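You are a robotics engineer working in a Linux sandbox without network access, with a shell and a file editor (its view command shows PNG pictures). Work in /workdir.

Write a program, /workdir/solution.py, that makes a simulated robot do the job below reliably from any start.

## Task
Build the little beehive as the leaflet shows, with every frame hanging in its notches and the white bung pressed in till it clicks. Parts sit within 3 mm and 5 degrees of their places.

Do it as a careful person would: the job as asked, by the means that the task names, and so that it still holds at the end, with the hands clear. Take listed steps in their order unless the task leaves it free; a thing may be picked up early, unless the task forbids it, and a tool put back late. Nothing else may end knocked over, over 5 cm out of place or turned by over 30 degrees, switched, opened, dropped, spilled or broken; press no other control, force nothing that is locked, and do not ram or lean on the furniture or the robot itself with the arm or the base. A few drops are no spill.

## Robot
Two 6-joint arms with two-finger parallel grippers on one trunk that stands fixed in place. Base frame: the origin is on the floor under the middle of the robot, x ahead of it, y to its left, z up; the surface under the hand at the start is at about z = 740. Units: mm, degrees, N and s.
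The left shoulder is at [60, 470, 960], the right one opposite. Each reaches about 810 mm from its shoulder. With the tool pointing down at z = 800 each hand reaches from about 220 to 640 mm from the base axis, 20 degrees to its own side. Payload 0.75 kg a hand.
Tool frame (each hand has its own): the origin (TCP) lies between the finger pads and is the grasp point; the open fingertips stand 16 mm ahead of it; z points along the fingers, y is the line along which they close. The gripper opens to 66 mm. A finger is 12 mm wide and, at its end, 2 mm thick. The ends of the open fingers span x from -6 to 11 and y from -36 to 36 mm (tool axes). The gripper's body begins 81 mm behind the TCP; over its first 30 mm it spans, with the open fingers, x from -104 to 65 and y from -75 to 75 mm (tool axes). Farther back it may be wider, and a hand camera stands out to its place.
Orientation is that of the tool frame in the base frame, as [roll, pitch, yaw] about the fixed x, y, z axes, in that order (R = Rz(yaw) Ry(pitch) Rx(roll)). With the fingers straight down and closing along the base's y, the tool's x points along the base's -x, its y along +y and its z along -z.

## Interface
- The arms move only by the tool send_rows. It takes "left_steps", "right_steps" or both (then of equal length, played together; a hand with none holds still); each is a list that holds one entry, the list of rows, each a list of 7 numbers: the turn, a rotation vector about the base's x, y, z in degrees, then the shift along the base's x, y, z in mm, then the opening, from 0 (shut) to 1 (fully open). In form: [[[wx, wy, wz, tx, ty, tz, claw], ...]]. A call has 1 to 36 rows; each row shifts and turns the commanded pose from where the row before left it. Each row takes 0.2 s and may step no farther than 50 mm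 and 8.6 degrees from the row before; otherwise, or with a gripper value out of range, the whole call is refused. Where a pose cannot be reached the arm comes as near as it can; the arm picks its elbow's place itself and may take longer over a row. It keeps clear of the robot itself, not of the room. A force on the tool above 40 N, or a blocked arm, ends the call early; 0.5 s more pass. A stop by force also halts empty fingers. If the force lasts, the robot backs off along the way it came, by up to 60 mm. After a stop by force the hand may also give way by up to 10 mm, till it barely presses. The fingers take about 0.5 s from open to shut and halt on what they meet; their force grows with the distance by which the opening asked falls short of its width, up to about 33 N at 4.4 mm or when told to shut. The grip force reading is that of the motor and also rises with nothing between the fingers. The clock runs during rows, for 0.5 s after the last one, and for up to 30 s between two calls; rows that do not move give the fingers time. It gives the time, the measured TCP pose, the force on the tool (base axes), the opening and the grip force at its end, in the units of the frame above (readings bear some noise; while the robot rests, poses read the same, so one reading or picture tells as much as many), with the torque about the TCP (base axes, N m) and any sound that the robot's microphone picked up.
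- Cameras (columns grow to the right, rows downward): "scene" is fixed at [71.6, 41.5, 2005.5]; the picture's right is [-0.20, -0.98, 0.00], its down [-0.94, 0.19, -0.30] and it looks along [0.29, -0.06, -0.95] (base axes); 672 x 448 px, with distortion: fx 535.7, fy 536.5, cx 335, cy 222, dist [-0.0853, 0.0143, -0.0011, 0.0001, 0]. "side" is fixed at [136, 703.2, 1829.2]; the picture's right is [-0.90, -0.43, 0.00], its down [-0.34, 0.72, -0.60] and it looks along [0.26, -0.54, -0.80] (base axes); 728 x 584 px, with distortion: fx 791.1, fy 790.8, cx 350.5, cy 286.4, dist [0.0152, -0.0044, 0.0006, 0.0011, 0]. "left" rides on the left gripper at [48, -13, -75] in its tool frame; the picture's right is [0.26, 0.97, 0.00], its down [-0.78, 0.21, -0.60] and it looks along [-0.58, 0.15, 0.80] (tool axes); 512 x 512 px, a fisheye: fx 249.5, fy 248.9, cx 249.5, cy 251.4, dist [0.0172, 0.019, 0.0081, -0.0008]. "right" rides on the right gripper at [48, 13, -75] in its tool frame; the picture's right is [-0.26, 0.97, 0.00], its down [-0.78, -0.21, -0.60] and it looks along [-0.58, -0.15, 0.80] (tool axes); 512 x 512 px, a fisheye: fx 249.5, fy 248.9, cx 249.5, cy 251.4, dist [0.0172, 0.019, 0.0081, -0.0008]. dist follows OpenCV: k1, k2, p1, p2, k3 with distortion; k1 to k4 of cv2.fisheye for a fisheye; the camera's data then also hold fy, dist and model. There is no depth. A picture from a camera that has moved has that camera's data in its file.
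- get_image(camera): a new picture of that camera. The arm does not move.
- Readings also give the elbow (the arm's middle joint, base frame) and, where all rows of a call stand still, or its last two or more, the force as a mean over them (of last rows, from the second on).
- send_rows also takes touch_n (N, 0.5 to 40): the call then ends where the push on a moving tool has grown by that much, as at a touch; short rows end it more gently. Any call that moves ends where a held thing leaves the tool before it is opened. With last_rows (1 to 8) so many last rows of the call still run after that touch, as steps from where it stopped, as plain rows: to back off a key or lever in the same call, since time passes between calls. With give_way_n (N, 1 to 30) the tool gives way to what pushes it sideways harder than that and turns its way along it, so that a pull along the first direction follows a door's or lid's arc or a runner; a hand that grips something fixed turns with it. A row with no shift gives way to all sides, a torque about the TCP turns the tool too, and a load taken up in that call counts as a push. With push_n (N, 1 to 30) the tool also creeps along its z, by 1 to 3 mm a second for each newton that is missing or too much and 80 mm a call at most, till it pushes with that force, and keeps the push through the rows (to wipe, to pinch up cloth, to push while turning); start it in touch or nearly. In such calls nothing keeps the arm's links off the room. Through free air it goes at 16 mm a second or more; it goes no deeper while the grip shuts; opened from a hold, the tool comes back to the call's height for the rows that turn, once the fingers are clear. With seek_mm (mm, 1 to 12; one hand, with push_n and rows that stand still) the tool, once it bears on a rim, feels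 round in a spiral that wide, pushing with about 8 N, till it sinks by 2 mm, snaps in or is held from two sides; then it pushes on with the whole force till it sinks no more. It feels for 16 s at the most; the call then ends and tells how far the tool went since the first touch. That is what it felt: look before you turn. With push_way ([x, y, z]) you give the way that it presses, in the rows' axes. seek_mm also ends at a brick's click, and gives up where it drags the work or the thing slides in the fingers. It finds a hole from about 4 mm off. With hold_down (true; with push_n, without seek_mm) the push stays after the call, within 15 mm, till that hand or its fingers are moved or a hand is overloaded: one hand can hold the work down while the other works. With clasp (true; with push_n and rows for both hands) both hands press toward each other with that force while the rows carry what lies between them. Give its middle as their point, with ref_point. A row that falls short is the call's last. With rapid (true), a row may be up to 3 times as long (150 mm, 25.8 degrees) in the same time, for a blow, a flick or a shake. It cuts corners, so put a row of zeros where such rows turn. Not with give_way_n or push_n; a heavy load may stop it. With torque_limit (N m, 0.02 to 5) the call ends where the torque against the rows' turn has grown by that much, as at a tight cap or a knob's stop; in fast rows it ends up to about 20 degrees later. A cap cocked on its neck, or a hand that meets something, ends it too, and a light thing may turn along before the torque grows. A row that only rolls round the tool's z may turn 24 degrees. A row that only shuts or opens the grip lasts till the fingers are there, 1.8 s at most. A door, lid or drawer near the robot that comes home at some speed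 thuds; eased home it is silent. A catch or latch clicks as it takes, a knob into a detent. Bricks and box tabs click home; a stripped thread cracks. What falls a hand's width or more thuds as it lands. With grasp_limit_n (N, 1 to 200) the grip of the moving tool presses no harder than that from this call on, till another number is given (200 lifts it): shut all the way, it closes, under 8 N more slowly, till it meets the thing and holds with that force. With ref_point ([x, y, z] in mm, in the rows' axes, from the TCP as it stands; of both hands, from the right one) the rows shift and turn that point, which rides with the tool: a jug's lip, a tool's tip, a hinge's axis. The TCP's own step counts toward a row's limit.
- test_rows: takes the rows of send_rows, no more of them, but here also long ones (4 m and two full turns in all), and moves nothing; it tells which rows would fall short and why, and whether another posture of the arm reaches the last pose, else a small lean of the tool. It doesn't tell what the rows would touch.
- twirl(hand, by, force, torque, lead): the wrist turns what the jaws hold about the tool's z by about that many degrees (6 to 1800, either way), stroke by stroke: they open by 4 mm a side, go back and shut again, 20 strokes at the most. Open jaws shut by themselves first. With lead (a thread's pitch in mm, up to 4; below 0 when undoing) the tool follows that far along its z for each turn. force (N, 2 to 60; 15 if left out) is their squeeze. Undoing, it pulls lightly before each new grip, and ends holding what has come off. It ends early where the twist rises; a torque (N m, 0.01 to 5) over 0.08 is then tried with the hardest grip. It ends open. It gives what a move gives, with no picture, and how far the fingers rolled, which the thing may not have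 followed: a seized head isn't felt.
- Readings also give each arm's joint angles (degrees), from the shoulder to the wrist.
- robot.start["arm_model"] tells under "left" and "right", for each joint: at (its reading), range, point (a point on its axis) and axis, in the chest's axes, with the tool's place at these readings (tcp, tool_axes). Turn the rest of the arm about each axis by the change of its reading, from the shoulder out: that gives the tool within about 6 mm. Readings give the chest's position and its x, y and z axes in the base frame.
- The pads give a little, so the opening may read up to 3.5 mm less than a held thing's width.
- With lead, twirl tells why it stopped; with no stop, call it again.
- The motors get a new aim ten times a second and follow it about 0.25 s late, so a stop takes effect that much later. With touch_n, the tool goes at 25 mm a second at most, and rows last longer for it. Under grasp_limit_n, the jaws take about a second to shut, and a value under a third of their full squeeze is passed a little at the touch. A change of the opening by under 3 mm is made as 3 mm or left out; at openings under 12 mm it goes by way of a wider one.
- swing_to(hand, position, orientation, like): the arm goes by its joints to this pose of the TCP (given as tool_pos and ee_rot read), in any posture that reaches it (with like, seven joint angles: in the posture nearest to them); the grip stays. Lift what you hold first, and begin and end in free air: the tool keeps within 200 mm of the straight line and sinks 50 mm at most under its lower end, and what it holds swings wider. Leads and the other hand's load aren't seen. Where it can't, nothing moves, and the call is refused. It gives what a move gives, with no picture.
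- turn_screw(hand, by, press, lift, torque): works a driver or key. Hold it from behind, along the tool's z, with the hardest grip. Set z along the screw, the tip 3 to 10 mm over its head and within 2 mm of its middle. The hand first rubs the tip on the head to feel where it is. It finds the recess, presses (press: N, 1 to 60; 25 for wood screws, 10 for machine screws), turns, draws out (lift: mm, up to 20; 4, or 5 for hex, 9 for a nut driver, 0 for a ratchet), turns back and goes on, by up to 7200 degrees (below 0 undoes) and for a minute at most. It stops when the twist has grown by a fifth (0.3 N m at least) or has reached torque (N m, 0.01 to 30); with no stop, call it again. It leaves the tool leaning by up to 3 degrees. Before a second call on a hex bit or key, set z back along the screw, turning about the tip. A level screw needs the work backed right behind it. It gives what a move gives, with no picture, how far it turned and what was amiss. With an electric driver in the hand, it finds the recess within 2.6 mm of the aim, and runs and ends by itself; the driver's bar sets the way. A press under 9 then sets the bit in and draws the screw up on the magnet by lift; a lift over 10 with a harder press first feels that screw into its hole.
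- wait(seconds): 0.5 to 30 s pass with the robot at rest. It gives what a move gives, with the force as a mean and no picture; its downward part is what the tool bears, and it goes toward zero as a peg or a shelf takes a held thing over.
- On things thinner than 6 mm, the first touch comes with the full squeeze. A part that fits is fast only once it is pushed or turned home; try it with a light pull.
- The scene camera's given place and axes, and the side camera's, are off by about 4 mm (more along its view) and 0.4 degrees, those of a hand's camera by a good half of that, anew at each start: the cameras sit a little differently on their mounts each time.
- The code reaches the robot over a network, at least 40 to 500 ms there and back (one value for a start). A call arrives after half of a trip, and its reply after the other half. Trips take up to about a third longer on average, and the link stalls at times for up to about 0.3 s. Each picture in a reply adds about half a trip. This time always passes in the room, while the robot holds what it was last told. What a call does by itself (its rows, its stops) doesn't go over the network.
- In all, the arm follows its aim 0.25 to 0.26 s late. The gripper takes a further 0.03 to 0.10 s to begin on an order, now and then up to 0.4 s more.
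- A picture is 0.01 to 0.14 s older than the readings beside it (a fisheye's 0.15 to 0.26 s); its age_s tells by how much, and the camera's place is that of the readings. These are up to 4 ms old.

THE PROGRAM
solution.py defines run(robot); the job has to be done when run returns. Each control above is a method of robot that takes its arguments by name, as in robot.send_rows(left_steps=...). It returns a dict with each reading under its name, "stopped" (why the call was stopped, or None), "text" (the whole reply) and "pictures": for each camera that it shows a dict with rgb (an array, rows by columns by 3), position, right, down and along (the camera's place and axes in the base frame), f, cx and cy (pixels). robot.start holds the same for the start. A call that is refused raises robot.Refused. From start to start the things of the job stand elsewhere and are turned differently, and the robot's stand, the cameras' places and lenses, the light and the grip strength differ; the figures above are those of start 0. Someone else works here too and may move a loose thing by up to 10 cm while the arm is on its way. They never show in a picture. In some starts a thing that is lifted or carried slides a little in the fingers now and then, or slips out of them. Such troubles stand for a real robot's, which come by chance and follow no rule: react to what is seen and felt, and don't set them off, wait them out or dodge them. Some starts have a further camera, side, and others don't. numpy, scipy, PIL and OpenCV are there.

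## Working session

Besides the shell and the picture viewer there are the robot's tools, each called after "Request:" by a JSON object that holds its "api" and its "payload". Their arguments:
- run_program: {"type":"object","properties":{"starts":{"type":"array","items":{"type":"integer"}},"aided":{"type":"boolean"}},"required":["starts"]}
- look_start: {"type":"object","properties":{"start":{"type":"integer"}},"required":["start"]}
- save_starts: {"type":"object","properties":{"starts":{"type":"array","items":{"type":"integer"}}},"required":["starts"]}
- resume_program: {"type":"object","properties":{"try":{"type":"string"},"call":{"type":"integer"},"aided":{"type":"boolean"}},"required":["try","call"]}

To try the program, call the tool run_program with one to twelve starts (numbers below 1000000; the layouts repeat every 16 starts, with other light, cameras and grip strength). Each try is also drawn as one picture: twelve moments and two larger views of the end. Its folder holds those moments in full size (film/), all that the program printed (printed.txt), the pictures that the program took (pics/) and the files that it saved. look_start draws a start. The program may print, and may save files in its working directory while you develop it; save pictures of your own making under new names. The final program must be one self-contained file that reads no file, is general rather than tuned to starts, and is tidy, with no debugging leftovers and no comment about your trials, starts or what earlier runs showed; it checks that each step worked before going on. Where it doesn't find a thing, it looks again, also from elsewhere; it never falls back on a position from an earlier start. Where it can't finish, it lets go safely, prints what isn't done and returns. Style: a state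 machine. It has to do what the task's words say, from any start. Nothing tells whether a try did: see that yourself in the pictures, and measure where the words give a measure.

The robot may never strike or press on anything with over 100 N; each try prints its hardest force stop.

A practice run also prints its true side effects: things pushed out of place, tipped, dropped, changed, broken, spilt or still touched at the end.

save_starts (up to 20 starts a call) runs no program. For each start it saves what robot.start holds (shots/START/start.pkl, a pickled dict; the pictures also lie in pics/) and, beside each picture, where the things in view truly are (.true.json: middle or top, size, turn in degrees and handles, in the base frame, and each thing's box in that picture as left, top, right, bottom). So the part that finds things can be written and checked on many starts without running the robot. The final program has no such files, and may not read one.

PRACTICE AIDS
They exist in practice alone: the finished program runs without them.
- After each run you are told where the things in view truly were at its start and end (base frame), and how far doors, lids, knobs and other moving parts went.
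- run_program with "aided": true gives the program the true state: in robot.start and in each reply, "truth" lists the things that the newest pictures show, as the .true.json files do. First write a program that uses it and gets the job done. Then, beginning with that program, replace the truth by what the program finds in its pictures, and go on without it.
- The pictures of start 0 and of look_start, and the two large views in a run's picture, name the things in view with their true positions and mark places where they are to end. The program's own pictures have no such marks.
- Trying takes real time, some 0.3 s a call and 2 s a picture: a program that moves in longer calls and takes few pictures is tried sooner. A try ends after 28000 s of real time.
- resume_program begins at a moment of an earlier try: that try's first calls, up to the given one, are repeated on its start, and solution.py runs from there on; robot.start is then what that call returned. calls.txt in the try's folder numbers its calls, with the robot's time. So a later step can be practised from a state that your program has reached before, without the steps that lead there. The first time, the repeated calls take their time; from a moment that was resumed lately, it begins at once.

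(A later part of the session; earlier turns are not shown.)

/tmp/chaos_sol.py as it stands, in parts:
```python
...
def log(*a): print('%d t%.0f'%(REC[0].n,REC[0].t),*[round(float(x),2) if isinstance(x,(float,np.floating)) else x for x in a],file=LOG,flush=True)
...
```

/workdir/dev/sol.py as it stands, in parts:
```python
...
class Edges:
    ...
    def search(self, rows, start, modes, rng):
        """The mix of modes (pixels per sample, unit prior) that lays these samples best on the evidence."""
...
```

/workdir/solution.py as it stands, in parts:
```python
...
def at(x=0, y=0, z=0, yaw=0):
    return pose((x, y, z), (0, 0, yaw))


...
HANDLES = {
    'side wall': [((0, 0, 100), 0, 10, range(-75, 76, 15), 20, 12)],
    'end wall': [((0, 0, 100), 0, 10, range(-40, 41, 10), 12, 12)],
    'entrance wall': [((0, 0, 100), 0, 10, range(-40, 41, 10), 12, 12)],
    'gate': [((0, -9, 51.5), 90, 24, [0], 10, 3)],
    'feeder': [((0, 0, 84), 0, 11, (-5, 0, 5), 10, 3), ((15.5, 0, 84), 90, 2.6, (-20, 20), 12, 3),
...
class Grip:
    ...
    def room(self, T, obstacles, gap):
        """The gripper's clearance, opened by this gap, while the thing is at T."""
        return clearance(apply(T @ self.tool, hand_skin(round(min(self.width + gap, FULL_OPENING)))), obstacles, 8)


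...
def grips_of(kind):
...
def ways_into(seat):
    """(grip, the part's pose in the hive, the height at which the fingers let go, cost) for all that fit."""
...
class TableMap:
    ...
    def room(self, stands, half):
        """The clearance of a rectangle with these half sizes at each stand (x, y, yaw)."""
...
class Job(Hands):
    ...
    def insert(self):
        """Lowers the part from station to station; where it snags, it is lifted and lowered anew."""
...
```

```bash
cd /workdir; cat src/f_arm.py; grep -n -A22 "^FINGER_CUTS" src/*.py
```

```text
# ---------------------------------------------------------------------------------------------------- arms

class Setback(Exception):
    """A step did not work as meant."""


class Lost(Setback):
    """A thing that the job needs can't be found or taken."""


FULL_OPENING = 66.0
FINGERTIP = np.array([3.4, 0, 15.7])
PAD = pose(FINGERTIP - (0, 0, 8))
# Cuts through a finger: z, x from, x to, how far the inner face stands back, how far the outer one stands out.
FINGER_CUTS = np.array([(-73, -23, 22, 5, 29), (-51, -29, 28, 4, 26), (-34, -22, 19, 3, 23), (-16, -15, 15, 2, 16.5),
                        (0, -8, 11, 1, 8.5), (15.8, -2, 9, 0, 2)])
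MODELS['hand'] = [box('robot', (-40, 24), 78, (-104, -73)), box('robot', (-40, 24), 45, (-230, -104)),
                  box('robot', (-116, -40), 23, (-138, -96)), box('robot', (24, 64), 24, (-92, -72)),
                  box('robot', 26, 32, (-73, -34)), box('robot', 16, 22, (-34, -8)),
                  box('robot', (-6, 10), 12, (-8, 16))]


@functools.lru_cache(None)
def skin(kind, step=9):
    """Points all over a model, to test it against others."""
    shape, points = shape_of(kind), []
    for middle, half, is_round in zip(shape.middle, shape.half, shape.round):
        grid = np.array(list(itertools.product(*(np.linspace(-1, 1, int(2 * h / step) + 2) for h in half))))
        grid = grid[abs(grid).max(1) == 1]
        if is_round:
            grid[:, :2] /= np.maximum(norm(grid[:, :2], axis=1, keepdims=True), 1)
        points.append(middle + half * grid)
    return np.vstack(points)


@functools.lru_cache(None)
def hand_skin(opening):
    """Points all over the gripper at this opening, in the tool's axes."""
    body = skin('hand', 16)
    points = list(body[body[:, 2] < -70])
    for z in np.r_[np.linspace(15.8, -10, 9), np.linspace(-16, -70, 9)]:
        low, high, inner, outer = (np.interp(z, FINGER_CUTS[:, 0], column) for column in FINGER_CUTS.T[1:])
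        across = [(x, outer) for x in np.linspace(low, high, int((high - low) / 6) + 2)]
        across += itertools.product((low, high), np.linspace(inner, outer, int((outer - inner) / 6) + 2)[:-1])
        points += [(x, side * (opening / 2 + y), z) for x, y in across for side in (-1, 1)]
    return np.array(points)


def tool_pose(tip, yaw, tilt):
    """The tool with its fingertips here, pointing down and tilted toward the yaw, its camera underneath."""
    return at(*tip, yaw) @ turned(y=180 - tilt) @ pose(-FINGERTIP)


def burden(q, load):
    """A measure of the torque that an arm in these postures and its load put on the shoulder."""
    elbow = UPPER_ARM * np.sin(np.radians(q[..., 1] + ELBOW_SET))
    wrist = FOREARM * np.sin(np.radians(q[..., 1] + q[..., 2]))
    return 2.9 * elbow + 1.7 * wrist + 0.09 * (WEIGHT.get(load.kind, 0) if load else 0) * (elbow + wrist + 100)


class Arm:
    """One arm. It is steered by joint angles, with the lead that each joint's friction asks for."""
    WOBBLE = np.array([0.25, 0.25, 0.25, 0.08, 0.08, 0.08])
    STICKY = np.array([0, 1, 1, 0, 0, 0])
    FRICTION = np.array([(-0.1, -0.41, -0.5, -0.05, -0.11, -0.06), (0.1, 0.45, 0.48, 0.05, 0.11, 0.06)])
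    # More lead for each 100 mm of lever by which the wrist and the tool weigh on a joint.
    ARM_SAG = np.array([(0, 0.355, 0, 0, 0, 0), (0, 0.11, 0.15, 0, 0, 0)])
    HAND_SAG = np.array([(0, 0.094, 0.035, 0.22, 0.11, 0), (0, 0.04, 0.026, 0.22, 0.12, 0)])
    RANGE = (-173, -102, 23, -173, -103, -173), (173, 69.5, 176, 173, 125, 173)

    def __init__(self, robot, trunk, side):
        self.robot, self.side, belief = robot, side, trunk.belief
        self.shoulder = Frame(belief, trunk, pose(SHOULDER[side]), (3, 2, 2, 0.4, 0.4, 0.01))
        self.joints = Joints(belief, self.shoulder)
        self.tool = Frame(belief, self.joints, np.eye(4), self.WOBBLE)
        self.camera = Camera(belief, self.tool, CAMERA_MOUNT[side], (2.5, 2.5, 2.5, 0.25, 0.25, 0.25))
        self.opening, self.load = FULL_OPENING, None
        self.parked = np.array([20 if side == 'left' else -20, -15, 100, 0, 75, 0])
        self.command, self.command_known = None, False
        self.learnt, self.drift, self.urge = np.zeros((2, 6)), np.zeros(6), np.zeros(6)
        self.clicks, self.calibrated = 0, False
        self.note(robot.start)

    def note(self, reply):
        turn = Rotation.from_euler('xyz', reply[self.side + '_ee_rot'], degrees=True).as_rotvec(degrees=True)
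        self.read(pose(reply[self.side + '_tool_pos'], turn))
        self.width, self.force = reply[self.side + '_gripper_width'], np.array(reply[self.side + '_contact_force'])
        self.clicks += any(sound in str(reply.get('heard')) for sound in ('snap', 'click'))
        return reply

    def read(self, T):
        q = joints_for(inverse(pose(SHOULDER[self.side])) @ T)
        kept = np.exp(-abs(q - self.joints.reading).max() / 4)
        P, slot = self.tool.belief.covariance, self.tool.slot
        P[slot] *= kept
        P[:, slot] *= kept
        self.tool.local = between(np.eye(4), self.tool.local, kept)
        self.tool.loosen(self.WOBBLE * np.sqrt(1 - kept ** 2))
        self.joints.read(q)

    def as_read(self, q):
        return pose(SHOULDER[self.side]) @ links(q)[-1]

    def pose_at(self, q):
        return self.shoulder.pose @ links(q + self.joints.error)[-1] @ self.tool.local

    def spine(self):
        """Points along the arm, from the shoulder to the tool."""
        joints = apply(self.shoulder.pose, [T[:3, 3] for T in links(self.joints.reading)])
        return np.linspace(joints[:-1], joints[1:], 6).reshape(-1, 3)

    def posture(self, T):
        """The readings at which the tool truly has these poses."""
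        return joints_for(inverse(self.shoulder.pose) @ T @ inverse(self.tool.local)) - self.joints.error

    def leads(self, q):
        """How far the command must lie from the reading to turn each joint down (row 0) or up (row 1)."""
        chain, weight = np.array(links(q)), WEIGHT.get(self.load.kind, 0.3) if self.load else 0
        outward = np.cross((0, 0, -0.01), np.einsum('nij,nj->ni', chain[:, :3, :3], JOINT_AXES))
        wrist, tool = (((end - chain)[:, :3, 3] * outward).sum(1) for end in chain[-2:])
        return self.learnt + self.drift + self.FRICTION - wrist * self.ARM_SAG - tool * self.HAND_SAG * (1 + weight / 2)

    def swing(self, q):
        """Goes to a posture by the robot's own planner, which also sets the command afresh."""
        T = self.as_read(q)
        angles = Rotation.from_matrix(T[:3, :3]).as_euler('xyz', degrees=True)
        mirror = -1 if self.side == 'left' else 1
        like = np.insert(q * (mirror, 1, 1, mirror, 1, mirror), 2, 0)
        self.note(self.robot.swing_to(hand=self.side, position=T[:3, 3].tolist(), orientation=angles.tolist(),
                                      like=like.tolist()))
        self.command, self.command_known, self.urge = T, True, np.zeros(6)

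    def send(self, rows):
        rows = [[*map(float, row), self.opening / FULL_OPENING] for row in rows]
        for first in range(0, len(rows), 36):
            reply = self.note(self.robot.send_rows(**{self.side + '_steps': [rows[first:first + 36]]}))
            trouble = reply['stopped'] or next((key for key in reply if 'out of reach' in key), None)
            if trouble:
                self.command, self.command_known, self.urge = self.as_read(self.joints.reading), False, np.zeros(6)
                raise Setback(f'the {self.side} arm stopped: {trouble}')

    def order(self):
        return joints_for(inverse(pose(SHOULDER[self.side])) @ self.command)

    def rows_to(self, order, step=45):
        """Rows that move the command to these joint angles. A burdened shoulder can lift only slowly."""
        order = np.clip(order + self.urge, *self.RANGE)
        T, rows = self.as_read(order), []
        distance, angle = apart(self.command, T)
        lift = (self.order()[1] - order[1]) / np.interp(burden(order, self.load), (900, 1330, 1470), (5, 1.4, 0.2))
        for left in range(int(max(distance / step, angle / 8.4, lift)) + 1, 0, -1):
            here = self.command[:3, 3]      # the robot takes a row to 0.01 degrees and 0.1 mm
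            turn, shift = np.round(turn_of(T @ inverse(self.command)) / left, 2), np.round((T[:3, 3] - here) / left, 1)
            self.command = pose(here + shift, turn) @ pose(-here) @ self.command
            rows.append(np.r_[turn, shift])
        return rows

    def follow(self, postures, urge=None):
        """Passes through postures and comes to rest softly. In touch with something, each joint is urged on
        by so many degrees; in free air the joints' friction is learnt on the way."""
        start = here = self.joints.reading
        order = self.order() - self.urge
        self.urge = np.zeros(6) if urge is None else urge
        self.drift = self.drift * np.exp(-abs(postures[-1] - start).max() / 15)
        before, last = [start, *postures][-2:]
        way, rows = np.zeros(6, int), []
        for q in (*postures[:-1], 0.7 * last + 0.3 * before, last):
            moves = abs(q - here) > 0.01
            way, here = np.where(moves, np.sign(q - here), way), np.where(moves, q, here)
            lead = np.where(way < 0, *self.leads(q))
            if not rows:
                rows = self.rows_to(np.where(moves, start + lead, order))      # takes up the slack first
            order = np.where(moves, q + lead, order)
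            rows += self.rows_to(order)
        hold = order + self.STICKY * abs(way) * 0.6 * (self.leads(last).mean(0) - lead)
        self.send(rows + [np.zeros(6)] * 2 + self.rows_to(order if self.urge.any() else hold))
        surprise = np.clip(order - self.joints.reading - lead, -0.8, 0.8) * abs(way)
        if urge is None:
            self.learnt = self.learnt + 0.08 * surprise * np.array([way < 0, way > 0])
            self.drift = self.drift + 0.25 * surprise

    def relax(self):
        """Stays where it is and presses on nothing."""
        self.urge = np.zeros(6)
        self.send(self.rows_to(self.joints.reading + self.leads(self.joints.reading).mean(0), 15))

    def line(self, *poses, start=None, spacing=15):
        """Postures along straight lines through true tool poses."""
        path = []
        for A, B in zip((self.tool.pose if start is None else start, *poses), poses):
            distance, angle = apart(A, B)
            path += [between(A, B, part) for part in np.linspace(0, 1, int((distance + 3 * angle) / spacing) + 2)[1:]]
        return self.posture(np.array(path))

    def within_reach(self, T):
        """The pose, drawn level toward the shoulder if it is too far."""
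        wrist = apply(T, (0, 0, -HAND)) - self.shoulder.pose[:3, 3]
        excess = norm(wrist[:2]) - np.sqrt(max(597 ** 2 - wrist[2] ** 2, 0))
        return at(*-max(excess, 0) * unit(wrist[:2])) @ T

    def eased(self, T):
        """The tool pose, swivelled round the pads as little as the arm needs to take it up."""
        poses = np.array([T @ PAD @ turned(y=angle) @ inverse(PAD) for angle in sorted(range(-12, 13), key=abs)])
        return poses[np.maximum(strain(self.posture(poses)), 1.08).argmin()]

    def can_follow(self, path):
        """Whether postures are safe to pass; a nearly straight wrist is, so long as no joint has to whirl."""
        q = np.vstack([self.joints.reading, path])
        smooth = q[1:, 4].min() > 4 and abs(np.diff(q, axis=0)).max() < 25
        q[:, 4] = np.maximum(q[:, 4], 14)
        return smooth and strain(q[1:]).max() < max(1.18, strain(q[0]))

    def crossings(self, A, B):
        """Two ways from pose A to pose B: one that keeps a load upright, and one straight through the joints."""
        first, last = self.posture(A), self.posture(B)
        change = abs(last - first)
        parts = np.linspace(0, 1, int(max(norm(change[:3] / (4.2, 4.2, 6.5)), norm(change[3:]) / 8)) + 2)
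        straight = first + parts[:, None] * (last - first)
        headings = [wrap(yaw_of(T @ turned(z=90)) - 90 - q[0]) + q[0] for T, q in ((A, first), (B, last))]
        upright, ends = [], [turned(z=-heading) @ T for heading, T in zip(headings, (A, B))]
        for part, q in zip(parts, straight):
            T = turned(z=np.interp(part, (0, 1), headings)) @ between(*ends, part)
            T[:3, 3] = apply(self.pose_at(q), (0, 0, -HAND)) + HAND * T[:3, 2]
            upright.append(T)
        return self.posture(np.array(upright)), straight

    def step_to(self, frame, goal):
        """The posture that brings a pose riding with the tool near its goal, sparing the joints that stick most."""
        tolerance = np.array([0.4, 0.4, 1.0, 0.6, 0.6, 0.25])
        miss, options = inverse(frame) @ goal, []
        miss = np.r_[miss[:3, 3], turn_of(miss)] / tolerance
        for shoulder, elbow in itertools.product((0, 1), repeat=2):
            J = adjoint(inverse(frame)) @ self.joints.own_motion() / tolerance[:, None] * (1, shoulder, elbow, 1, 1, 1)
            step = np.linalg.solve(J.T @ J + 0.1 * np.eye(6), J.T @ miss)
            options.append((norm(miss - J @ step) ** 2 + 1.5 * shoulder + 0.8 * elbow, step))
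        return self.joints.reading + min(options, key=lambda option: option[0])[1]

    def guide(self, local, goal, free=True, insist=False, within=0.6):
        """Moves an upright frame that rides with the tool straight to a goal. Insisting adds to the last push."""
        friction = self.learnt, self.drift
        if self.load and not free:
            goal = self.eased(goal @ inverse(local)) @ local
        for attempt in range(4 if free else 1):
            frame = self.tool.pose @ local
            (distance, angle), miss = apart(frame, goal), (goal - frame)[:3, 3]
            if attempt and miss[2] < -6:        # something is in the way
                self.learnt, self.drift = friction
                return
            if attempt and norm(miss / (within, within, 2.5)) < 1 and angle < 1:
                return
            far = distance + 3 * angle > 8
            path = self.line(goal @ inverse(local), spacing=8) if far else [self.step_to(frame, goal)]
            if not self.can_follow(path):
                raise Setback(f'the {self.side} arm is at the end of its reach')
            self.follow(path, None if free else self.urge + insist * (path[-1] - self.joints.reading))

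    def push(self, local, goal, least=-np.inf):
        """Pushes a frame that rides with the tool down on a goal, harder and harder, till something has clicked
        and the push has reached the least force."""
        for _ in range(20):
            if self.clicks and self.force[2] >= least or norm(self.force) > 34:
                return
            height = (self.tool.pose @ local - goal)[2, 3]
            self.guide(local, at(z=max(height - 3, -5)) @ goal, free=False, insist=True)

    def rise(self, height):
        self.follow(self.line(self.within_reach(at(z=height) @ self.tool.pose), spacing=10))

    def open_to(self, opening):
        self.opening = float(np.clip(opening, 0, FULL_OPENING))
        self.send([np.zeros(6)] * 3)
src/f_arm.py:17:FINGER_CUTS = np.array([(-73, -23, 22, 5, 29), (-51, -29, 28, 4, 26), (-34, -22, 19, 3, 23), (-16, -15, 15, 2, 16.5),
src/f_arm.py-18-                        (0, -8, 11, 1, 8.5), (15.8, -2, 9, 0, 2)])
src/f_arm.py-19-MODELS['hand'] = [box('robot', (-40, 24), 78, (-104, -73)), box('robot', (-40, 24), 45, (-230, -104)),
src/f_arm.py-20-                  box('robot', (-116, -40), 23, (-138, -96)), box('robot', (24, 64), 24, (-92, -72)),
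src/f_arm.py-21-                  box('robot', 26, 32, (-73, -34)), box('robot', 16, 22, (-34, -8)),
src/f_arm.py-22-                  box('robot', (-6, 10), 12, (-8, 16))]
src/f_arm.py-23-
src/f_arm.py-24-
src/f_arm.py-25-@functools.lru_cache(None)
src/f_arm.py-26-def skin(kind, step=9):
src/f_arm.py-27-    """Points all over a model, to test it against others."""
src/f_arm.py-28-    shape, points = shape_of(kind), []
src/f_arm.py-29-    for middle, half, is_round in zip(shape.middle, shape.half, shape.round):
src/f_arm.py-30-        grid = np.array(list(itertools.product(*(np.linspace(-1, 1, int(2 * h / step) + 2) for h in half))))
src/f_arm.py-31-        grid = grid[abs(grid).max(1) == 1]
src/f_arm.py-32-        if is_round:
src/f_arm.py-33-            grid[:, :2] /= np.maximum(norm(grid[:, :2], axis=1, keepdims=True), 1)
src/f_arm.py-34-        points.append(middle + half * grid)
src/f_arm.py-35-    return np.vstack(points)
src/f_arm.py-36-
src/f_arm.py-37-
src/f_arm.py-38-@functools.lru_cache(None)
src/f_arm.py-39-def hand_skin(opening):
```

```bash
cd /workdir; for r in 011_start1 013_start48 017_start75 022_start155 028_start197 034_start208 034_start211 041_start237 041_start240 041_start246; do echo "== $r: $(ls runs/$r | grep -v -E 'pkl|film|pics' | tr '\n' ' ')"; f=runs/$r/log.txt; [ -f $f ] && grep -n -E "STATE|state|held thing left" $f | grep -B2 -A5 "held thing left" | cut -c1-140 ; done 2>&1 | head -130
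```

```text
== 011_start1: calls.txt log.txt ov0003.jpg ov0004.jpg ov0006.jpg ov0008.jpg ov0011.jpg ov0013.jpg ov0015.jpg ov0017.jpg ov0018.jpg ov0021.jpg ov0030.jpg ov0041.jpg ov0044.jpg ov0053.jpg ov0057.jpg ov0061.jpg ov0062.jpg ov0064.jpg ov0073.jpg ov0084.jpg ov0086.jpg ov0094.jpg ov0098.jpg ov0103.jpg ov0106.jpg ov0107.jpg ov0112.jpg ov0113.jpg ov0115.jpg ov0116.jpg ov0119.jpg ov0120.jpg ov0125.jpg ov0126.jpg ov0128.jpg ov0129.jpg ov0131.jpg ov0132.jpg ov0137.jpg ov0138.jpg ov0143.jpg ov0144.jpg ov0147.jpg ov0148.jpg ov0150.jpg ov0151.jpg ov0156.jpg ov0157.jpg ov0160.jpg ov0161.jpg ov0164.jpg ov0165.jpg ov0167.jpg ov0168.jpg ov0170.jpg ov0171.jpg ov0173.jpg ov0174.jpg ov0176.jpg ov0177.jpg ov0182.jpg ov0183.jpg ov0184.jpg ov0187.jpg ov0193.jpg ov0197.jpg ov0199.jpg ov0203.jpg ov0207.jpg ov0209.jpg ov0217.jpg ov0225.jpg ov0227.jpg ov0231.jpg printed.txt solution.py 
17:36 t129    >> {'stopped': 'stopped in row 14 (left hand): the held thing left the tool; the commanded pose is now the measured one', 'sto
18:36 t129 TROUBLE the left arm stopped: stopped in row 14 (left hand): the held thing left the tool; the commanded pose is now the measured
133:    state = state()
== 013_start48: calls.txt log.txt ov0003.jpg ov0004.jpg ov0006.jpg ov0008.jpg ov0010.jpg ov0011.jpg ov0014.jpg ov0018.jpg ov0022.jpg ov0024.jpg ov0026.jpg ov0028.jpg ov0030.jpg ov0035.jpg ov0036.jpg ov0038.jpg ov0044.jpg ov0049.jpg ov0054.jpg ov0058.jpg ov0059.jpg ov0064.jpg ov0065.jpg ov0070.jpg ov0071.jpg ov0076.jpg ov0077.jpg ov0082.jpg ov0083.jpg ov0086.jpg ov0087.jpg ov0091.jpg ov0092.jpg ov0094.jpg ov0095.jpg ov0097.jpg ov0098.jpg ov0100.jpg ov0101.jpg ov0103.jpg ov0104.jpg ov0109.jpg ov0110.jpg ov0111.jpg ov0113.jpg ov0119.jpg ov0124.jpg ov0128.jpg ov0132.jpg ov0133.jpg ov0138.jpg ov0139.jpg ov0142.jpg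 ov0143.jpg ov0148.jpg ov0149.jpg ov0154.jpg ov0155.jpg ov0158.jpg ov0159.jpg ov0161.jpg ov0162.jpg ov0164.jpg ov0165.jpg ov0167.jpg ov0168.jpg ov0170.jpg ov0171.jpg ov0173.jpg ov0174.jpg ov0179.jpg ov0180.jpg ov0181.jpg ov0184.jpg ov0193.jpg ov0200.jpg ov0202.jpg ov0208.jpg ov0210.jpg ov0216.jpg ov0223.jpg ov0225.jpg ov0227.jpg ov0232.jpg ov0233.jpg ov0235.jpg ov0241.jpg ov0244.jpg ov0249.jpg ov0252.jpg ov0253.jpg ov0257.jpg ov0258.jpg ov0263.jpg ov0264.jpg ov0266.jpg ov0267.jpg ov0270.jpg ov0271.jpg ov0276.jpg ov0277.jpg ov0279.jpg ov0280.jpg ov0282.jpg ov0283.jpg ov0285.jpg ov0286.jpg ov0288.jpg ov0289.jpg ov0294.jpg ov0295.jpg ov0300.jpg ov0301.jpg ov0306.jpg ov0307.jpg ov0311.jpg ov0312.jpg ov0314.jpg ov0315.jpg ov0317.jpg ov0318.jpg ov0320.jpg ov0321.jpg ov0323.jpg ov0324.jpg ov0326.jpg ov0327.jpg ov0332.jpg ov0333.jpg ov0334.jpg ov0336.jpg ov0341.jpg ov0344.jpg ov0347.jpg ov0351.jpg ov0352.jpg ov0354.jpg ov0355.jpg ov0359.jpg ov0360.jpg ov0364.jpg ov0365.jpg ov0367.jpg ov0368.jpg ov0370.jpg ov0371.jpg ov0373.jpg ov0374.jpg ov0376.jpg ov0377.jpg ov0379.jpg ov0380.jpg ov0385.jpg ov0386.jpg ov0387.jpg ov0390.jpg ov0395.jpg ov0399.jpg ov0404.jpg ov0405.jpg ov0407.jpg ov0410.jpg ov0414.jpg ov0416.jpg ov0418.jpg ov0423.jpg ov0424.jpg ov0426.jpg ov0433.jpg ov0436.jpg ov0439.jpg ov0441.jpg ov0443.jpg ov0446.jpg ov0451.jpg ov0455.jpg ov0457.jpg ov0459.jpg ov0461.jpg ov0466.jpg ov0467.jpg ov0469.jpg ov0475.jpg ov0478.jpg ov0483.jpg ov0486.jpg ov0487.jpg ov0491.jpg ov0492.jpg ov0497.jpg ov0498.jpg ov0500.jpg ov0501.jpg ov0504.jpg ov0505.jpg ov0507.jpg ov0508.jpg ov0513.jpg ov0514.jpg ov0515.jpg ov0518.jpg ov0524.jpg ov0528.jpg ov0530.jpg ov0532.jpg ov0537.jpg ov0538.jpg ov0540.jpg ov0547.jpg ov0552.jpg ov0555.jpg ov0558.jpg ov0559.jpg ov0561.jpg ov0562.jpg ov0564.jpg ov0565.jpg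 ov0567.jpg ov0568.jpg ov0573.jpg ov0574.jpg ov0576.jpg ov0577.jpg ov0582.jpg ov0583.jpg ov0584.jpg ov0586.jpg ov0594.jpg ov0597.jpg ov0601.jpg ov0605.jpg ov0606.jpg ov0611.jpg ov0612.jpg ov0615.jpg ov0616.jpg ov0620.jpg ov0621.jpg ov0623.jpg ov0624.jpg ov0629.jpg ov0630.jpg ov0631.jpg ov0633.jpg ov0637.jpg ov0640.jpg ov0645.jpg ov0648.jpg ov0649.jpg ov0651.jpg ov0652.jpg ov0654.jpg ov0655.jpg ov0659.jpg ov0660.jpg ov0662.jpg ov0663.jpg ov0667.jpg ov0668.jpg ov0670.jpg ov0671.jpg ov0676.jpg ov0677.jpg ov0678.jpg ov0680.jpg ov0689.jpg ov0693.jpg ov0695.jpg ov0699.jpg ov0700.jpg ov0703.jpg ov0704.jpg ov0708.jpg ov0709.jpg ov0714.jpg ov0715.jpg ov0717.jpg ov0718.jpg ov0723.jpg ov0724.jpg ov0725.jpg ov0727.jpg ov0734.jpg ov0737.jpg ov0740.jpg ov0744.jpg ov0745.jpg ov0748.jpg ov0749.jpg ov0752.jpg ov0753.jpg ov0755.jpg ov0756.jpg ov0759.jpg ov0760.jpg ov0763.jpg ov0764.jpg ov0767.jpg ov0768.jpg ov0770.jpg ov0771.jpg ov0773.jpg ov0774.jpg ov0776.jpg ov0777.jpg ov0780.jpg ov0781.jpg ov0786.jpg ov0789.jpg ov0790.jpg ov0792.jpg ov0793.jpg ov0796.jpg ov0797.jpg ov0800.jpg ov0801.jpg ov0805.jpg ov0806.jpg ov0809.jpg ov0810.jpg ov0812.jpg ov0813.jpg ov0815.jpg ov0816.jpg ov0818.jpg ov0819.jpg ov0824.jpg ov0827.jpg ov0828.jpg ov0830.jpg ov0831.jpg ov0833.jpg ov0834.jpg ov0836.jpg ov0837.jpg ov0839.jpg ov0840.jpg ov0843.jpg ov0844.jpg ov0848.jpg ov0849.jpg ov0851.jpg ov0852.jpg ov0854.jpg ov0855.jpg ov0860.jpg ov0863.jpg ov0864.jpg ov0868.jpg ov0869.jpg ov0872.jpg ov0873.jpg ov0878.jpg ov0879.jpg ov0882.jpg ov0883.jpg ov0885.jpg ov0886.jpg ov0891.jpg ov0892.jpg ov0893.jpg ov0896.jpg ov0901.jpg ov0904.jpg ov0906.jpg ov0909.jpg ov0910.jpg ov0912.jpg ov0913.jpg ov0918.jpg ov0919.jpg ov0921.jpg ov0922.jpg ov0924.jpg ov0925.jpg ov0930.jpg ov0931.jpg ov0932.jpg ov0935.jpg ov0941.jpg ov0944.jpg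 ov0946.jpg ov0949.jpg ov0950.jpg ov0955.jpg printed.txt solution.py 
138:203 t384    >> {'stopped': 'stopped in row 11 (right hand): the held thing left the tool; the commanded pose is now the measured one', '
139:203 t384 TROUBLE the right arm stopped: stopped in row 11 (right hand): the held thing left the tool; the commanded pose is now the meas
821:    state = state()
== 017_start75: calls.txt index.npy log.txt printed.txt solution.py 
116:206 t375    >> {'stopped': 'stopped in row 7 (right hand): the held thing left the tool; the commanded pose is now the measured one', 's
117:206 t375 TROUBLE the right arm stopped: stopped in row 7 (right hand): the held thing left the tool; the commanded pose is now the measu
== 022_start155: calls.txt log.txt printed.txt solution.py 
105:189 t357    >> {'stopped': 'stopped in row 11 (right hand): the held thing left the tool; the commanded pose is now the measured one', '
106:189 t357 TROUBLE the right arm stopped: stopped in row 11 (right hand): the held thing left the tool; the commanded pose is now the meas
== 028_start197: calls.txt log.txt printed.txt solution.py 
62:106 t234    >> {'stopped': 'stopped in row 6 (right hand): the held thing left the tool; the commanded pose is now the measured one', 'st
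63:106 t234 TROUBLE the right arm stopped: stopped in row 6 (right hand): the held thing left the tool; the commanded pose is now the measur
262:463 t911    >> {'stopped': 'stopped in row 7 (left hand): the held thing left the tool; the commanded pose is now the measured one', 'st
263:463 t911 TROUBLE the left arm stopped: stopped in row 7 (left hand): the held thing left the tool; the commanded pose is now the measure
== 034_start208: calls.txt index.npy log.txt printed.txt solution.py 
99:171 t349    >> {'stopped': 'stopped in row 7 (left hand): the held thing left the tool; the commanded pose is now the measured one', 'sto
100:171 t349 TROUBLE the left arm stopped: stopped in row 7 (left hand): the held thing left the tool; the commanded pose is now the measure
== 034_start211: calls.txt index.npy log.txt printed.txt solution.py 
356:606 t1095    >> {'stopped': 'stopped in row 4 (right hand): the held thing left the tool; the commanded pose is now the measured one', '
357:606 t1095 TROUBLE the right arm stopped: stopped in row 4 (right hand): the held thing left the tool; the commanded pose is now the meas
== 041_start237: calls.txt log.txt printed.txt solution.py 
129:215 t433    >> {'stopped': 'stopped in row 8 (left hand): the held thing left the tool; the commanded pose is now the measured one', 'st
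130:215 t433 TROUBLE the left arm stopped: stopped in row 8 (left hand): the held thing left the tool; the commanded pose is now the measure
377:649 t1286    >> {'stopped': 'stopped in row 6 (right hand): the held thing left the tool; the commanded pose is now the measured one', '
378:649 t1286 TROUBLE the right arm stopped: stopped in row 6 (right hand): the held thing left the tool; the commanded pose is now the meas
== 041_start240: calls.txt log.txt printed.txt solution.py 
194:322 t736    >> {'stopped': 'stopped in row 5 (left hand): the held thing left the tool; the commanded pose is now the measured one', 'st
195:322 t736 TROUBLE the left arm stopped: stopped in row 5 (left hand): the held thing left the tool; the commanded pose is now the measure
== 041_start246: calls.txt log.txt printed.txt solution.py 
609:1066 t1693    >> {'stopped': 'stopped in row 5 (right hand): the held thing left the tool; the commanded pose is now the measured one', 
610:1066 t1693 TROUBLE the right arm stopped: stopped in row 5 (right hand): the held thing left the tool; the commanded pose is now the mea
622:1090 t1736    >> {'stopped': 'stopped in row 8 (right hand): the held thing left the tool; the commanded pose is now the measured one', 
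623:1090 t1736 TROUBLE the right arm stopped: stopped in row 8 (right hand): the held thing left the tool; the commanded pose is now the mea
```

```bash
cd /workdir; cat dev/tail.py dev/chaos.py; cat dev/build.sh dev/rs
```

```text
# ---- development aids
import pickle,time,os,traceback
LOG=open('log.txt','w');REC=[None]
np.set_printoptions(suppress=True,linewidth=200,precision=1,floatmode='fixed')
def log(*a): print('%d t%.0f'%(REC[0].n,REC[0].t),*[round(float(x),2) if isinstance(x,(float,np.floating)) else x for x in a],file=LOG,flush=True)
TRUE={'hive floor':('floor',(-20,0,69)),'notched side wall':('side wall',(0,0,50)),'end wall':('end wall',(0,0,50)),'entrance wall':('entrance wall',(0,-4,50)),'wax frame':('frame',(0,0,-42.5)),'queen excluder':('excluder',(0,0,-49)),'candy feeder':('feeder',(0,0,42)),'entrance gate':('gate',(0,-10,26)),'crown board':('crown board',(0,0,11)),'hive roof':('roof',(0,0,28)),'feed hole bung':('bung',(0,0,10)),'small parts block':('block',(0,0,13)),'slotted board':('rack',(0,0,10)),'frame cradle':('cradle',(0,0,51))}
class Rec:
    def __init__(s,robot):
        s.robot=robot;s.start=robot.start;s.Refused=robot.Refused;s.n=0;s.t=0;s.truth=robot.start.get('truth');s.f=open('rec.pkl','wb');pickle.dump(('start',{},robot.start),s.f);REC[0]=s
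    def __getattr__(s,name):
        def call(**kw):
            try: r=getattr(s.robot,name)(**kw)
            except s.Refused as e:
                log('REFUSED',name,e);pickle.dump((name,kw,str(e)),s.f);s.n+=1;raise
            s.n+=1;s.t=r.get('time',s.t);s.truth=r.get('truth',s.truth);pickle.dump((name,kw,r),s.f);s.f.flush()
            odd={k:v for k,v in r.items() if v and not k.startswith(('left_','right_','chest','left joints','right joints')) and k not in ('time','text','truth','pictures','stops so far')}
            if odd: log('   >>',odd)
            return r
        return call
def true_poses(kind):
    return [(at(*t['centre'],t['yaw'])@pose(-np.array(TRUE[t['name']][1])),t) for t in REC[0].truth or [] if TRUE.get(t['name'],[0])[0]==kind]
def dev_true(body):
    c=true_poses(body.kind);h=true_poses('floor')
    if not c or not h: return ''
    T,t=min(c,key=lambda v:norm((v[0]-body.pose)[:3,3]))
    if body.kind=='floor': return f"TRUE {t['centre']} {t['yaw']} tilt {t['tilt']}"
    m=TRUE[t['name']][1];return f"T-B {apply(inverse(h[0][0])@T,m)-apply(inverse(JOB[0].hive.pose)@body.pose,m)} tilt {t['tilt']}"
def tw(T): return np.r_[T[:3,3],turn_of(T)]
def dev_find(root,results):
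    c=true_poses(root.kind) or [(T@inverse(L),t) for k,L in STANDS.get(root.kind,[])[-1:] for T,t in true_poses(k)]
    if c and results:
        d=tw(inverse(c[0][0])@max(results,key=lambda r:r[0])[1]@rest_pose(root));d[5]=0 if root.kind=='bung' else wrap(2*d[5])/2 if root.kind in('roof','feeder','crown board') else d[5]
        if norm(d[:2])>28 or abs(d[5])>14:
            log('BADFIND',root.kind,[round(float(r[0]),2) for r in results],d)
    return results
def dev_match(bench,*pictures):
    log('  look',' '.join(f'{k}{v.match:.1f}' for p in pictures for k,v in bench.cameras.items() if v is p.camera).replace('0.','.'),' '.join(f'{b.kind[:3]}{b.match:.1f}'.replace('0.','.') for b in bench.besides() if b.shown))
class Pk(pickle.Pickler):
    def persistent_id(s,o):
        if isinstance(o,type) and o.__name__ in globals() and globals()[o.__name__] is o: return ('class',o.__name__)
        if isinstance(o,Shape): return ('shape',[k for k in MODELS if shape_of(k) is o][0])
        if isinstance(o,Seat) and o in LEAFLET: return ('seat',LEAFLET.index(o))
        if o is REC[0]: return ('robot',0)
def dev_snap(J,tag):
    f=f'{tag}{REC[0].n:04d}.pkl'
    if isinstance(REC[0],Rec) and not os.path.exists(f): Pk(open(f,'wb')).dump(J)
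STOP=[14];NTR=[0]
JOB=[0]
def dev_state(J,state):
    JOB[0]=J;dev_snap(J,state.__name__)
    w=J.way
    log('==',state.__name__,J.part and J.part.kind,f'{w.arm.side} grip {w.grip.tool[:3,3]} tilt {np.degrees(np.arccos(-w.grip.tool[2,2])):.0f} lean {w.lean} slide {w.slide} cost {w.cost:.1f}' if state.__name__=='take' else '')
def dev_trouble(J,t):
    log('TROUBLE',t);NTR[0]+=1
    if NTR[0]>=STOP[0]: raise RuntimeError('enough')
def dev_plan(J,total,steps): log('plan %.0f'%total,stand_of(J.hive.pose),' '.join('%s->(%.0f,%.0f,%.0f)'%(s.seat.kind[:3],*r[-1]) for s,r in zip(steps,J.routes) if len(r)>1))
def dev_steer(J,arm,goal):
    p=arm.load
    if p: log('  steer z%.0f'%(goal[2,3]-TABLE_Z-J.way.place[2,3]%TABLE_Z),'miss',tw(inverse(goal)@p.pose),'hand',tw(inverse(PAD)@p.local@J.way.grip.tool@PAD)[[0,2,4]],'Fz',arm.force[2],dev_true(p))
    else: log('  press',(arm.tool.pose@PAD-goal@PAD)[:3,3],arm.force,dev_true(J.part))
def dev_slide(J,arm,body,grip,goal): log('  slide miss',tw(inverse(goal)@body.pose)[[0,1,5]],'grip',tw(inverse(body.pose@pose((grip.tool@PAD)[:3,3]))@arm.tool.pose@inverse(grip.tool)@pose((grip.tool@PAD)[:3,3])),'w',arm.width,'F',arm.force,'agree',J.agreement(body))
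def dev_check(J,p): log('CHECK',p.kind,tw(inverse(J.way.place)@p.local),dev_true(p))
class Up(pickle.Unpickler):
    def persistent_load(s,p): return {'class':lambda n:globals()[n],'shape':shape_of,'seat':LEAFLET.__getitem__,'robot':lambda _:REC[0]}[p[0]](p[1])
def resumed(robot):
    import glob
    R=Rec(robot);t=robot.start.get('time',0)
    if not t and 'scene' in robot.start.get('pictures',{}) and 'left' in robot.start['pictures']: return Job(R)
    key=lambda r:[np.round(p['position'],0).tolist() for p in r.get('pictures',{}).values()]
    f=open('/workdir/dev/resume.txt').read().split()[0]
    J=Up(open('/workdir/runs/'+f+'.pkl','rb')).load();R.n=int(f[-4:]);state=getattr(J,f.split('/')[1][:-4])
    log('RESUMED',f);exec(open('/workdir/dev/resume.txt').read().partition('\n')[2])
    orig=Job.survey
    def survey(s): Job.survey=orig;return state
    Job.survey=survey
    return J
def run(robot):
    try: resumed(robot).run()
    except Exception: log(traceback.format_exc())
    log('END cpu',time.process_time())

# ---- self-made troubles, to exercise the recovery paths
STOP[0]=45;_state=dev_state;_steer=dev_steer;DONE=set();G=[None]
def shove(J,b):
    g=G[0]
    for i in range(300):
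        T=at(*g.uniform(-75,75,2))@b.pose@at(yaw=g.uniform(-20,20))
        if norm((T-b.pose)[:2,3])>35 and TableMap(placed(J.besides(b,*(a.tool for a in J.arms))),J.table).room(np.array([[*apply(T,b.shape.bounds.mean(0))[:2],yaw_of(T)]]),np.ptp(b.shape.bounds,axis=0)[:2]/2)[0]>10:
            log('TROUBLE CHAOS shove',b.kind,(T-b.pose)[:2,3]);b.local=T;return
def drop(arm):
    log('TROUBLE CHAOS drop',arm.load.kind);arm.open_to(arm.width+6);arm.open_to(0)
    if arm.width<1: arm.command_known=False;raise Setback('left the tool')
def once(key,p):
    if key in DONE: return False
    DONE.add(key);return G[0].random()<p
def dev_state(J,state):
    if G[0] is None: G[0]=np.random.default_rng(int(abs(J.robot.start['left_tool_pos'][0])*10))
    _state(J,state)
    if state.__name__=='take' and once(('t',J.part.kind),P_SHOVE): shove(J,J.part.root)
_carry=Job.carry
def carry(J):
    if once(('d',J.part.kind),P_DROP*(.3 if 'wall' in J.part.kind else 1)): drop(J.way.arm)
    if J.base is J.hive and once(('h',J.part.kind),P_HIVE): shove(J,J.hive)
    return _carry(J)
Job.carry=carry
def dev_steer(J,arm,goal):
    _steer(J,arm,goal)
    if 8<goal[2,3]-TABLE_Z-J.way.place[2,3]%TABLE_Z<60 and once(('s',J.part.kind),P_SEAT): drop(arm)
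P_SHOVE,P_DROP,P_HIVE,P_SEAT=.25,.35,.12,.15
#!/bin/bash
# build.sh [tail files...]   (no tail: clean build)
cd /workdir; cat src/?_*.py > dev/sol.py
if [ $# = 0 ]; then grep -v '# DEV$' dev/sol.py > solution.py; else cat dev/sol.py "$@" > solution.py; fi; python3 -m py_compile solution.py
#!/bin/bash
# rs run/tagNNNN [parts]
cat > /workdir/dev/resume.txt <<E
$1
def choose(s,_c=Job.choose,_n=len(J.fitted)+${2:-1}): return _c(s) if len(s.fitted)<_n else None
Job.choose=choose
E
```

```bash
cd /workdir; for r in 011_start1 013_start48 017_start75 022_start155 028_start197 034_start208 034_start211 041_start237 041_start240 041_start246; do f=runs/$r/log.txt; echo "== $r"; grep -E "== take|TROUBLE the .* arm stopped" $f | grep -B1 "held thing left" | grep take | cut -c1-110 ; done 2>&1 | head -50; python3 - <<'E'
import glob,re,numpy as np,collections
# in-hand shift at first steer after carry, by part
R=collections.defaultdict(list)
for f in sorted(glob.glob('/workdir/runs/0[23]*/log.txt')):
    if '/022' in f: continue
    part=None
    for l in open(f):
        m=re.search(r'== take (.*?) (left|right) grip .* tilt (\d+)',l)
        if m: part=(m[1],int(m[3]))
        m=re.search(r'steer.* hand \[(.*?)\]',l)
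        if m and part:
            v=np.array(m[1].split(),float); R[part[0]].append((part[1],*v)); part=None
for k,v in R.items():
    v=np.array(v); s=np.hypot(v[:,1],v[:,2]); print(k,len(v),'tilt med',np.median(v[:,0]),'slides>3:',np.round(np.sort(s[s>3]),0))
E
```

```text
== 011_start1
== 013_start48
111 t217 == take side wall left grip [-56.9   0.0  89.6] tilt 60 lean 0 slide 40.0 cost 2.1
== 017_start75
102 t205 == take side wall left grip [-22.5   0.0  88.6] tilt 40 lean 0 slide 30.0 cost 0.7
== 022_start155
113 t219 == take side wall left grip [-52.5   0.0  88.6] tilt 40 lean 0 slide 30.0 cost 1.5
== 028_start197
19 t52 == take side wall left grip [-39.8   0.0  89.2] tilt 50 lean 0 slide 30.0 cost 1.2
449 t878 == take excluder left grip [ -0.0 -37.5   5.7] tilt 40 lean 0 slide 0.0 cost 0.3
== 034_start208
157 t313 == take side wall left grip [-39.8   0.0  89.2] tilt 50 lean 0 slide 30.0 cost 1.2
== 034_start211
593 t1071 == take crown board right grip [-0.6  0.0 25.6] tilt 10 lean 0 slide 0.0 cost 0.0
== 041_start237
204 t405 == take end wall left grip [-8.1  0.0 97.6] tilt 60 lean 0 slide 30.0 cost 1.0
639 t1255 == take feeder right grip [ 2.2 -0.0 89.0] tilt 20 lean 0 slide 4.0 cost 0.4
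== 041_start240
305 t696 == take end wall left grip [-27.5   0.0  96.6] tilt 40 lean 0 slide 30.0 cost 0.6
== 041_start246
1049 t1661 == take crown board right grip [14.9 -0.0 26.6] tilt 30 lean 0 slide 0.0 cost 0.2
1075 t1708 == take crown board right grip [-5.1  0.0 26.6] tilt 30 lean 0 slide 0.0 cost 0.1
side wall 123 tilt med 40.0 slides>3: [ 3.  3.  3.  3.  3.  4.  4.  6.  6.  6.  7. 10. 17. 20. 23.]
end wall 57 tilt med 40.0 slides>3: [3. 4. 4. 4. 5. 6. 6.]
entrance wall 57 tilt med 20.0 slides>3: [4. 4.]
gate 57 tilt med 20.0 slides>3: [4.]
feeder 74 tilt med 20.0 slides>3: [4.]
excluder 57 tilt med 30.0 slides>3: []
frame 230 tilt med 20.0 slides>3: [4. 4. 4. 5. 5. 6.]
crown board 58 tilt med 20.0 slides>3: [3. 5. 5. 5. 6. 6.]
bung 68 tilt med 20.0 slides>3: [6.]
roof 65 tilt med 30.0 slides>3: [3. 4. 5. 5. 5. 6. 6. 7.]
```

```bash
cd /workdir/dev; export OMP_NUM_THREADS=1 OPENBLAS_NUM_THREADS=1; cat > g4.py <<'E'
import sys; sys.path.insert(0,'/workdir')
import solution as S, numpy as np, collections
for kind,opts in (('frame',[(8,3),(9,3),(10,3),(10,4),(11,3)]),('excluder',[(9,4),(11,3),(12,3)]),('feeder',[(10,3),(12,3)]),('gate',[(10,3),(12,3)])):
  for d in opts:
    S.HANDLES[kind]=[h[:4]+d for h in S.HANDLES[kind][:1]]
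    S.grips_of.cache_clear(); S.ways_into.cache_clear()
    for seat in S.LEAFLET:
        if seat.kind==kind:
            R=collections.defaultdict(list)
            for g,T,sl,c in S.ways_into(seat):
                R[round(np.degrees(np.arccos(-g.tool[2,2])))].append((round(c,1),sl,round(g.room(S.at(z=sl)@T,seat.hive,4),1)))
            print(kind,d,int(seat.poses[0][0,3]),' '.join('%d:%d/c%.1f/s%.0f/r%.0f'%(t,len(v),*min(v)) for t,v in sorted(R.items())))
E
python3 g4.py
```

```text
frame (8, 3) 24 0:36/c0.3/s0/r2 10:36/c0.3/s0/r2 20:72/c0.4/s0/r2 30:36/c0.5/s0/r2 40:36/c0.8/s4/r3 50:36/c1.1/s4/r2
frame (8, 3) -10 0:36/c0.1/s0/r7 10:36/c0.0/s0/r7 20:72/c0.0/s0/r6 30:36/c0.1/s0/r6 40:36/c0.2/s0/r4 50:36/c0.6/s0/r3 60:28/c1.2/s4/r3
frame (8, 3) -44 0:36/c0.1/s0/r7 10:36/c0.0/s0/r7 20:72/c0.0/s0/r6 30:36/c0.1/s0/r6 40:36/c0.2/s0/r4 50:36/c0.6/s0/r3 60:20/c1.2/s4/r3
frame (8, 3) -78 0:28/c0.1/s0/r6 10:28/c0.0/s0/r6 20:52/c0.0/s0/r6 30:24/c0.1/s0/r5 40:12/c0.3/s0/r4 50:4/c1.2/s4/r2
frame (9, 3) 24 0:36/c0.4/s0/r2 10:36/c0.4/s0/r2 20:72/c0.4/s0/r2 30:36/c0.5/s0/r1 40:36/c0.9/s4/r2 50:36/c1.2/s4/r2
frame (9, 3) -10 0:36/c0.1/s0/r7 10:36/c0.0/s0/r6 20:72/c0.0/s0/r6 30:36/c0.1/s0/r5 40:36/c0.2/s0/r4 50:36/c0.7/s0/r2 60:28/c1.3/s4/r2
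frame (9, 3) -44 0:36/c0.1/s0/r7 10:36/c0.0/s0/r6 20:72/c0.0/s0/r6 30:36/c0.1/s0/r5 40:36/c0.2/s0/r4 50:36/c0.7/s0/r2 60:20/c1.3/s4/r2
frame (9, 3) -78 0:28/c0.1/s0/r6 10:28/c0.0/s0/r6 20:52/c0.0/s0/r5 30:24/c0.1/s0/r4 40:12/c0.4/s0/r3
frame (10, 3) 24 0:36/c0.5/s0/r2 10:36/c0.4/s0/r2 20:72/c0.4/s0/r2 30:36/c0.8/s4/r2 40:36/c1.0/s4/r2
frame (10, 3) -10 0:36/c0.1/s0/r6 10:36/c0.0/s0/r6 20:72/c0.0/s0/r5 30:36/c0.1/s0/r4 40:36/c0.3/s0/r3 50:32/c0.9/s0/r1 60:28/c1.5/s4/r1
frame (10, 3) -44 0:36/c0.1/s0/r6 10:36/c0.0/s0/r6 20:72/c0.0/s0/r5 30:36/c0.1/s0/r4 40:36/c0.3/s0/r3 50:32/c0.9/s0/r1 60:20/c1.5/s4/r1
frame (10, 3) -78 0:28/c0.1/s0/r5 10:28/c0.0/s0/r5 20:52/c0.0/s0/r5 30:24/c0.1/s0/r4 40:12/c0.4/s0/r3
frame (10, 4) 24 0:36/c0.5/s0/r2 10:36/c0.4/s0/r2 20:72/c0.7/s4/r2 30:36/c0.8/s4/r2 40:36/c1.0/s4/r2
frame (10, 4) -10 0:36/c0.1/s0/r6 10:36/c0.0/s0/r5 20:72/c0.0/s0/r5 30:36/c0.1/s0/r4 40:36/c0.4/s0/r3 50:32/c0.9/s4/r4
frame (10, 4) -44 0:36/c0.1/s0/r6 10:36/c0.0/s0/r5 20:72/c0.0/s0/r5 30:36/c0.1/s0/r4 40:36/c0.4/s0/r3 50:32/c0.9/s4/r4
frame (10, 4) -78 0:28/c0.1/s0/r5 10:28/c0.0/s0/r5 20:52/c0.0/s0/r4 30:24/c0.2/s0/r3 40:8/c0.6/s0/r2
frame (11, 3) 24 0:36/c0.5/s0/r2 10:36/c0.4/s0/r2 20:72/c0.7/s4/r2 30:36/c0.8/s4/r2 40:36/c1.0/s4/r2
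frame (11, 3) -10 0:36/c0.1/s0/r6 10:36/c0.0/s0/r5 20:72/c0.0/s0/r5 30:36/c0.1/s0/r4 40:36/c0.5/s0/r2 50:32/c0.9/s4/r3
frame (11, 3) -44 0:36/c0.1/s0/r6 10:36/c0.0/s0/r5 20:72/c0.0/s0/r5 30:36/c0.1/s0/r4 40:36/c0.5/s0/r2 50:32/c0.9/s4/r3
frame (11, 3) -78 0:28/c0.1/s0/r5 10:28/c0.0/s0/r5 20:52/c0.0/s0/r4 30:24/c0.2/s0/r3 40:8/c0.6/s0/r2
excluder (9, 4) 48 0:36/c0.1/s0/r6 10:36/c0.0/s0/r6 20:72/c0.0/s0/r6 30:36/c0.1/s0/r6 40:36/c0.2/s0/r6 50:36/c0.4/s0/r7 60:20/c0.7/s0/r4 68:8/c1.7/s4/r2
excluder (11, 3) 48 0:36/c0.1/s0/r5 10:36/c0.0/s0/r5 20:72/c0.0/s0/r5 30:36/c0.1/s0/r6 40:36/c0.2/s0/r6 50:32/c0.4/s0/r6 60:16/c0.7/s0/r4
excluder (12, 3) 48 0:36/c0.1/s0/r5 10:36/c0.0/s0/r5 20:72/c0.0/s0/r5 30:36/c0.1/s0/r5 40:32/c0.2/s0/r5 50:28/c0.4/s0/r5 60:16/c0.8/s0/r3
feeder (10, 3) 77 0:8/c0.5/s4/r8 10:8/c0.4/s4/r8 20:12/c0.4/s4/r4 30:4/c0.5/s4/r8
feeder (12, 3) 77 0:8/c0.5/s4/r8 10:8/c0.4/s4/r8 20:8/c0.4/s4/r8 30:4/c0.5/s4/r8
gate (10, 3) -114 20:2/c0.0/s0/r4 30:1/c0.1/s0/r7 40:1/c0.2/s0/r7 50:1/c0.4/s0/r8 60:1/c0.7/s0/r8 68:1/c0.9/s0/r8
gate (12, 3) -114 20:2/c0.0/s0/r4 30:1/c0.1/s0/r6 40:1/c0.2/s0/r7 50:1/c0.4/s0/r8 60:1/c0.7/s0/r7 68:1/c0.9/s0/r7
```

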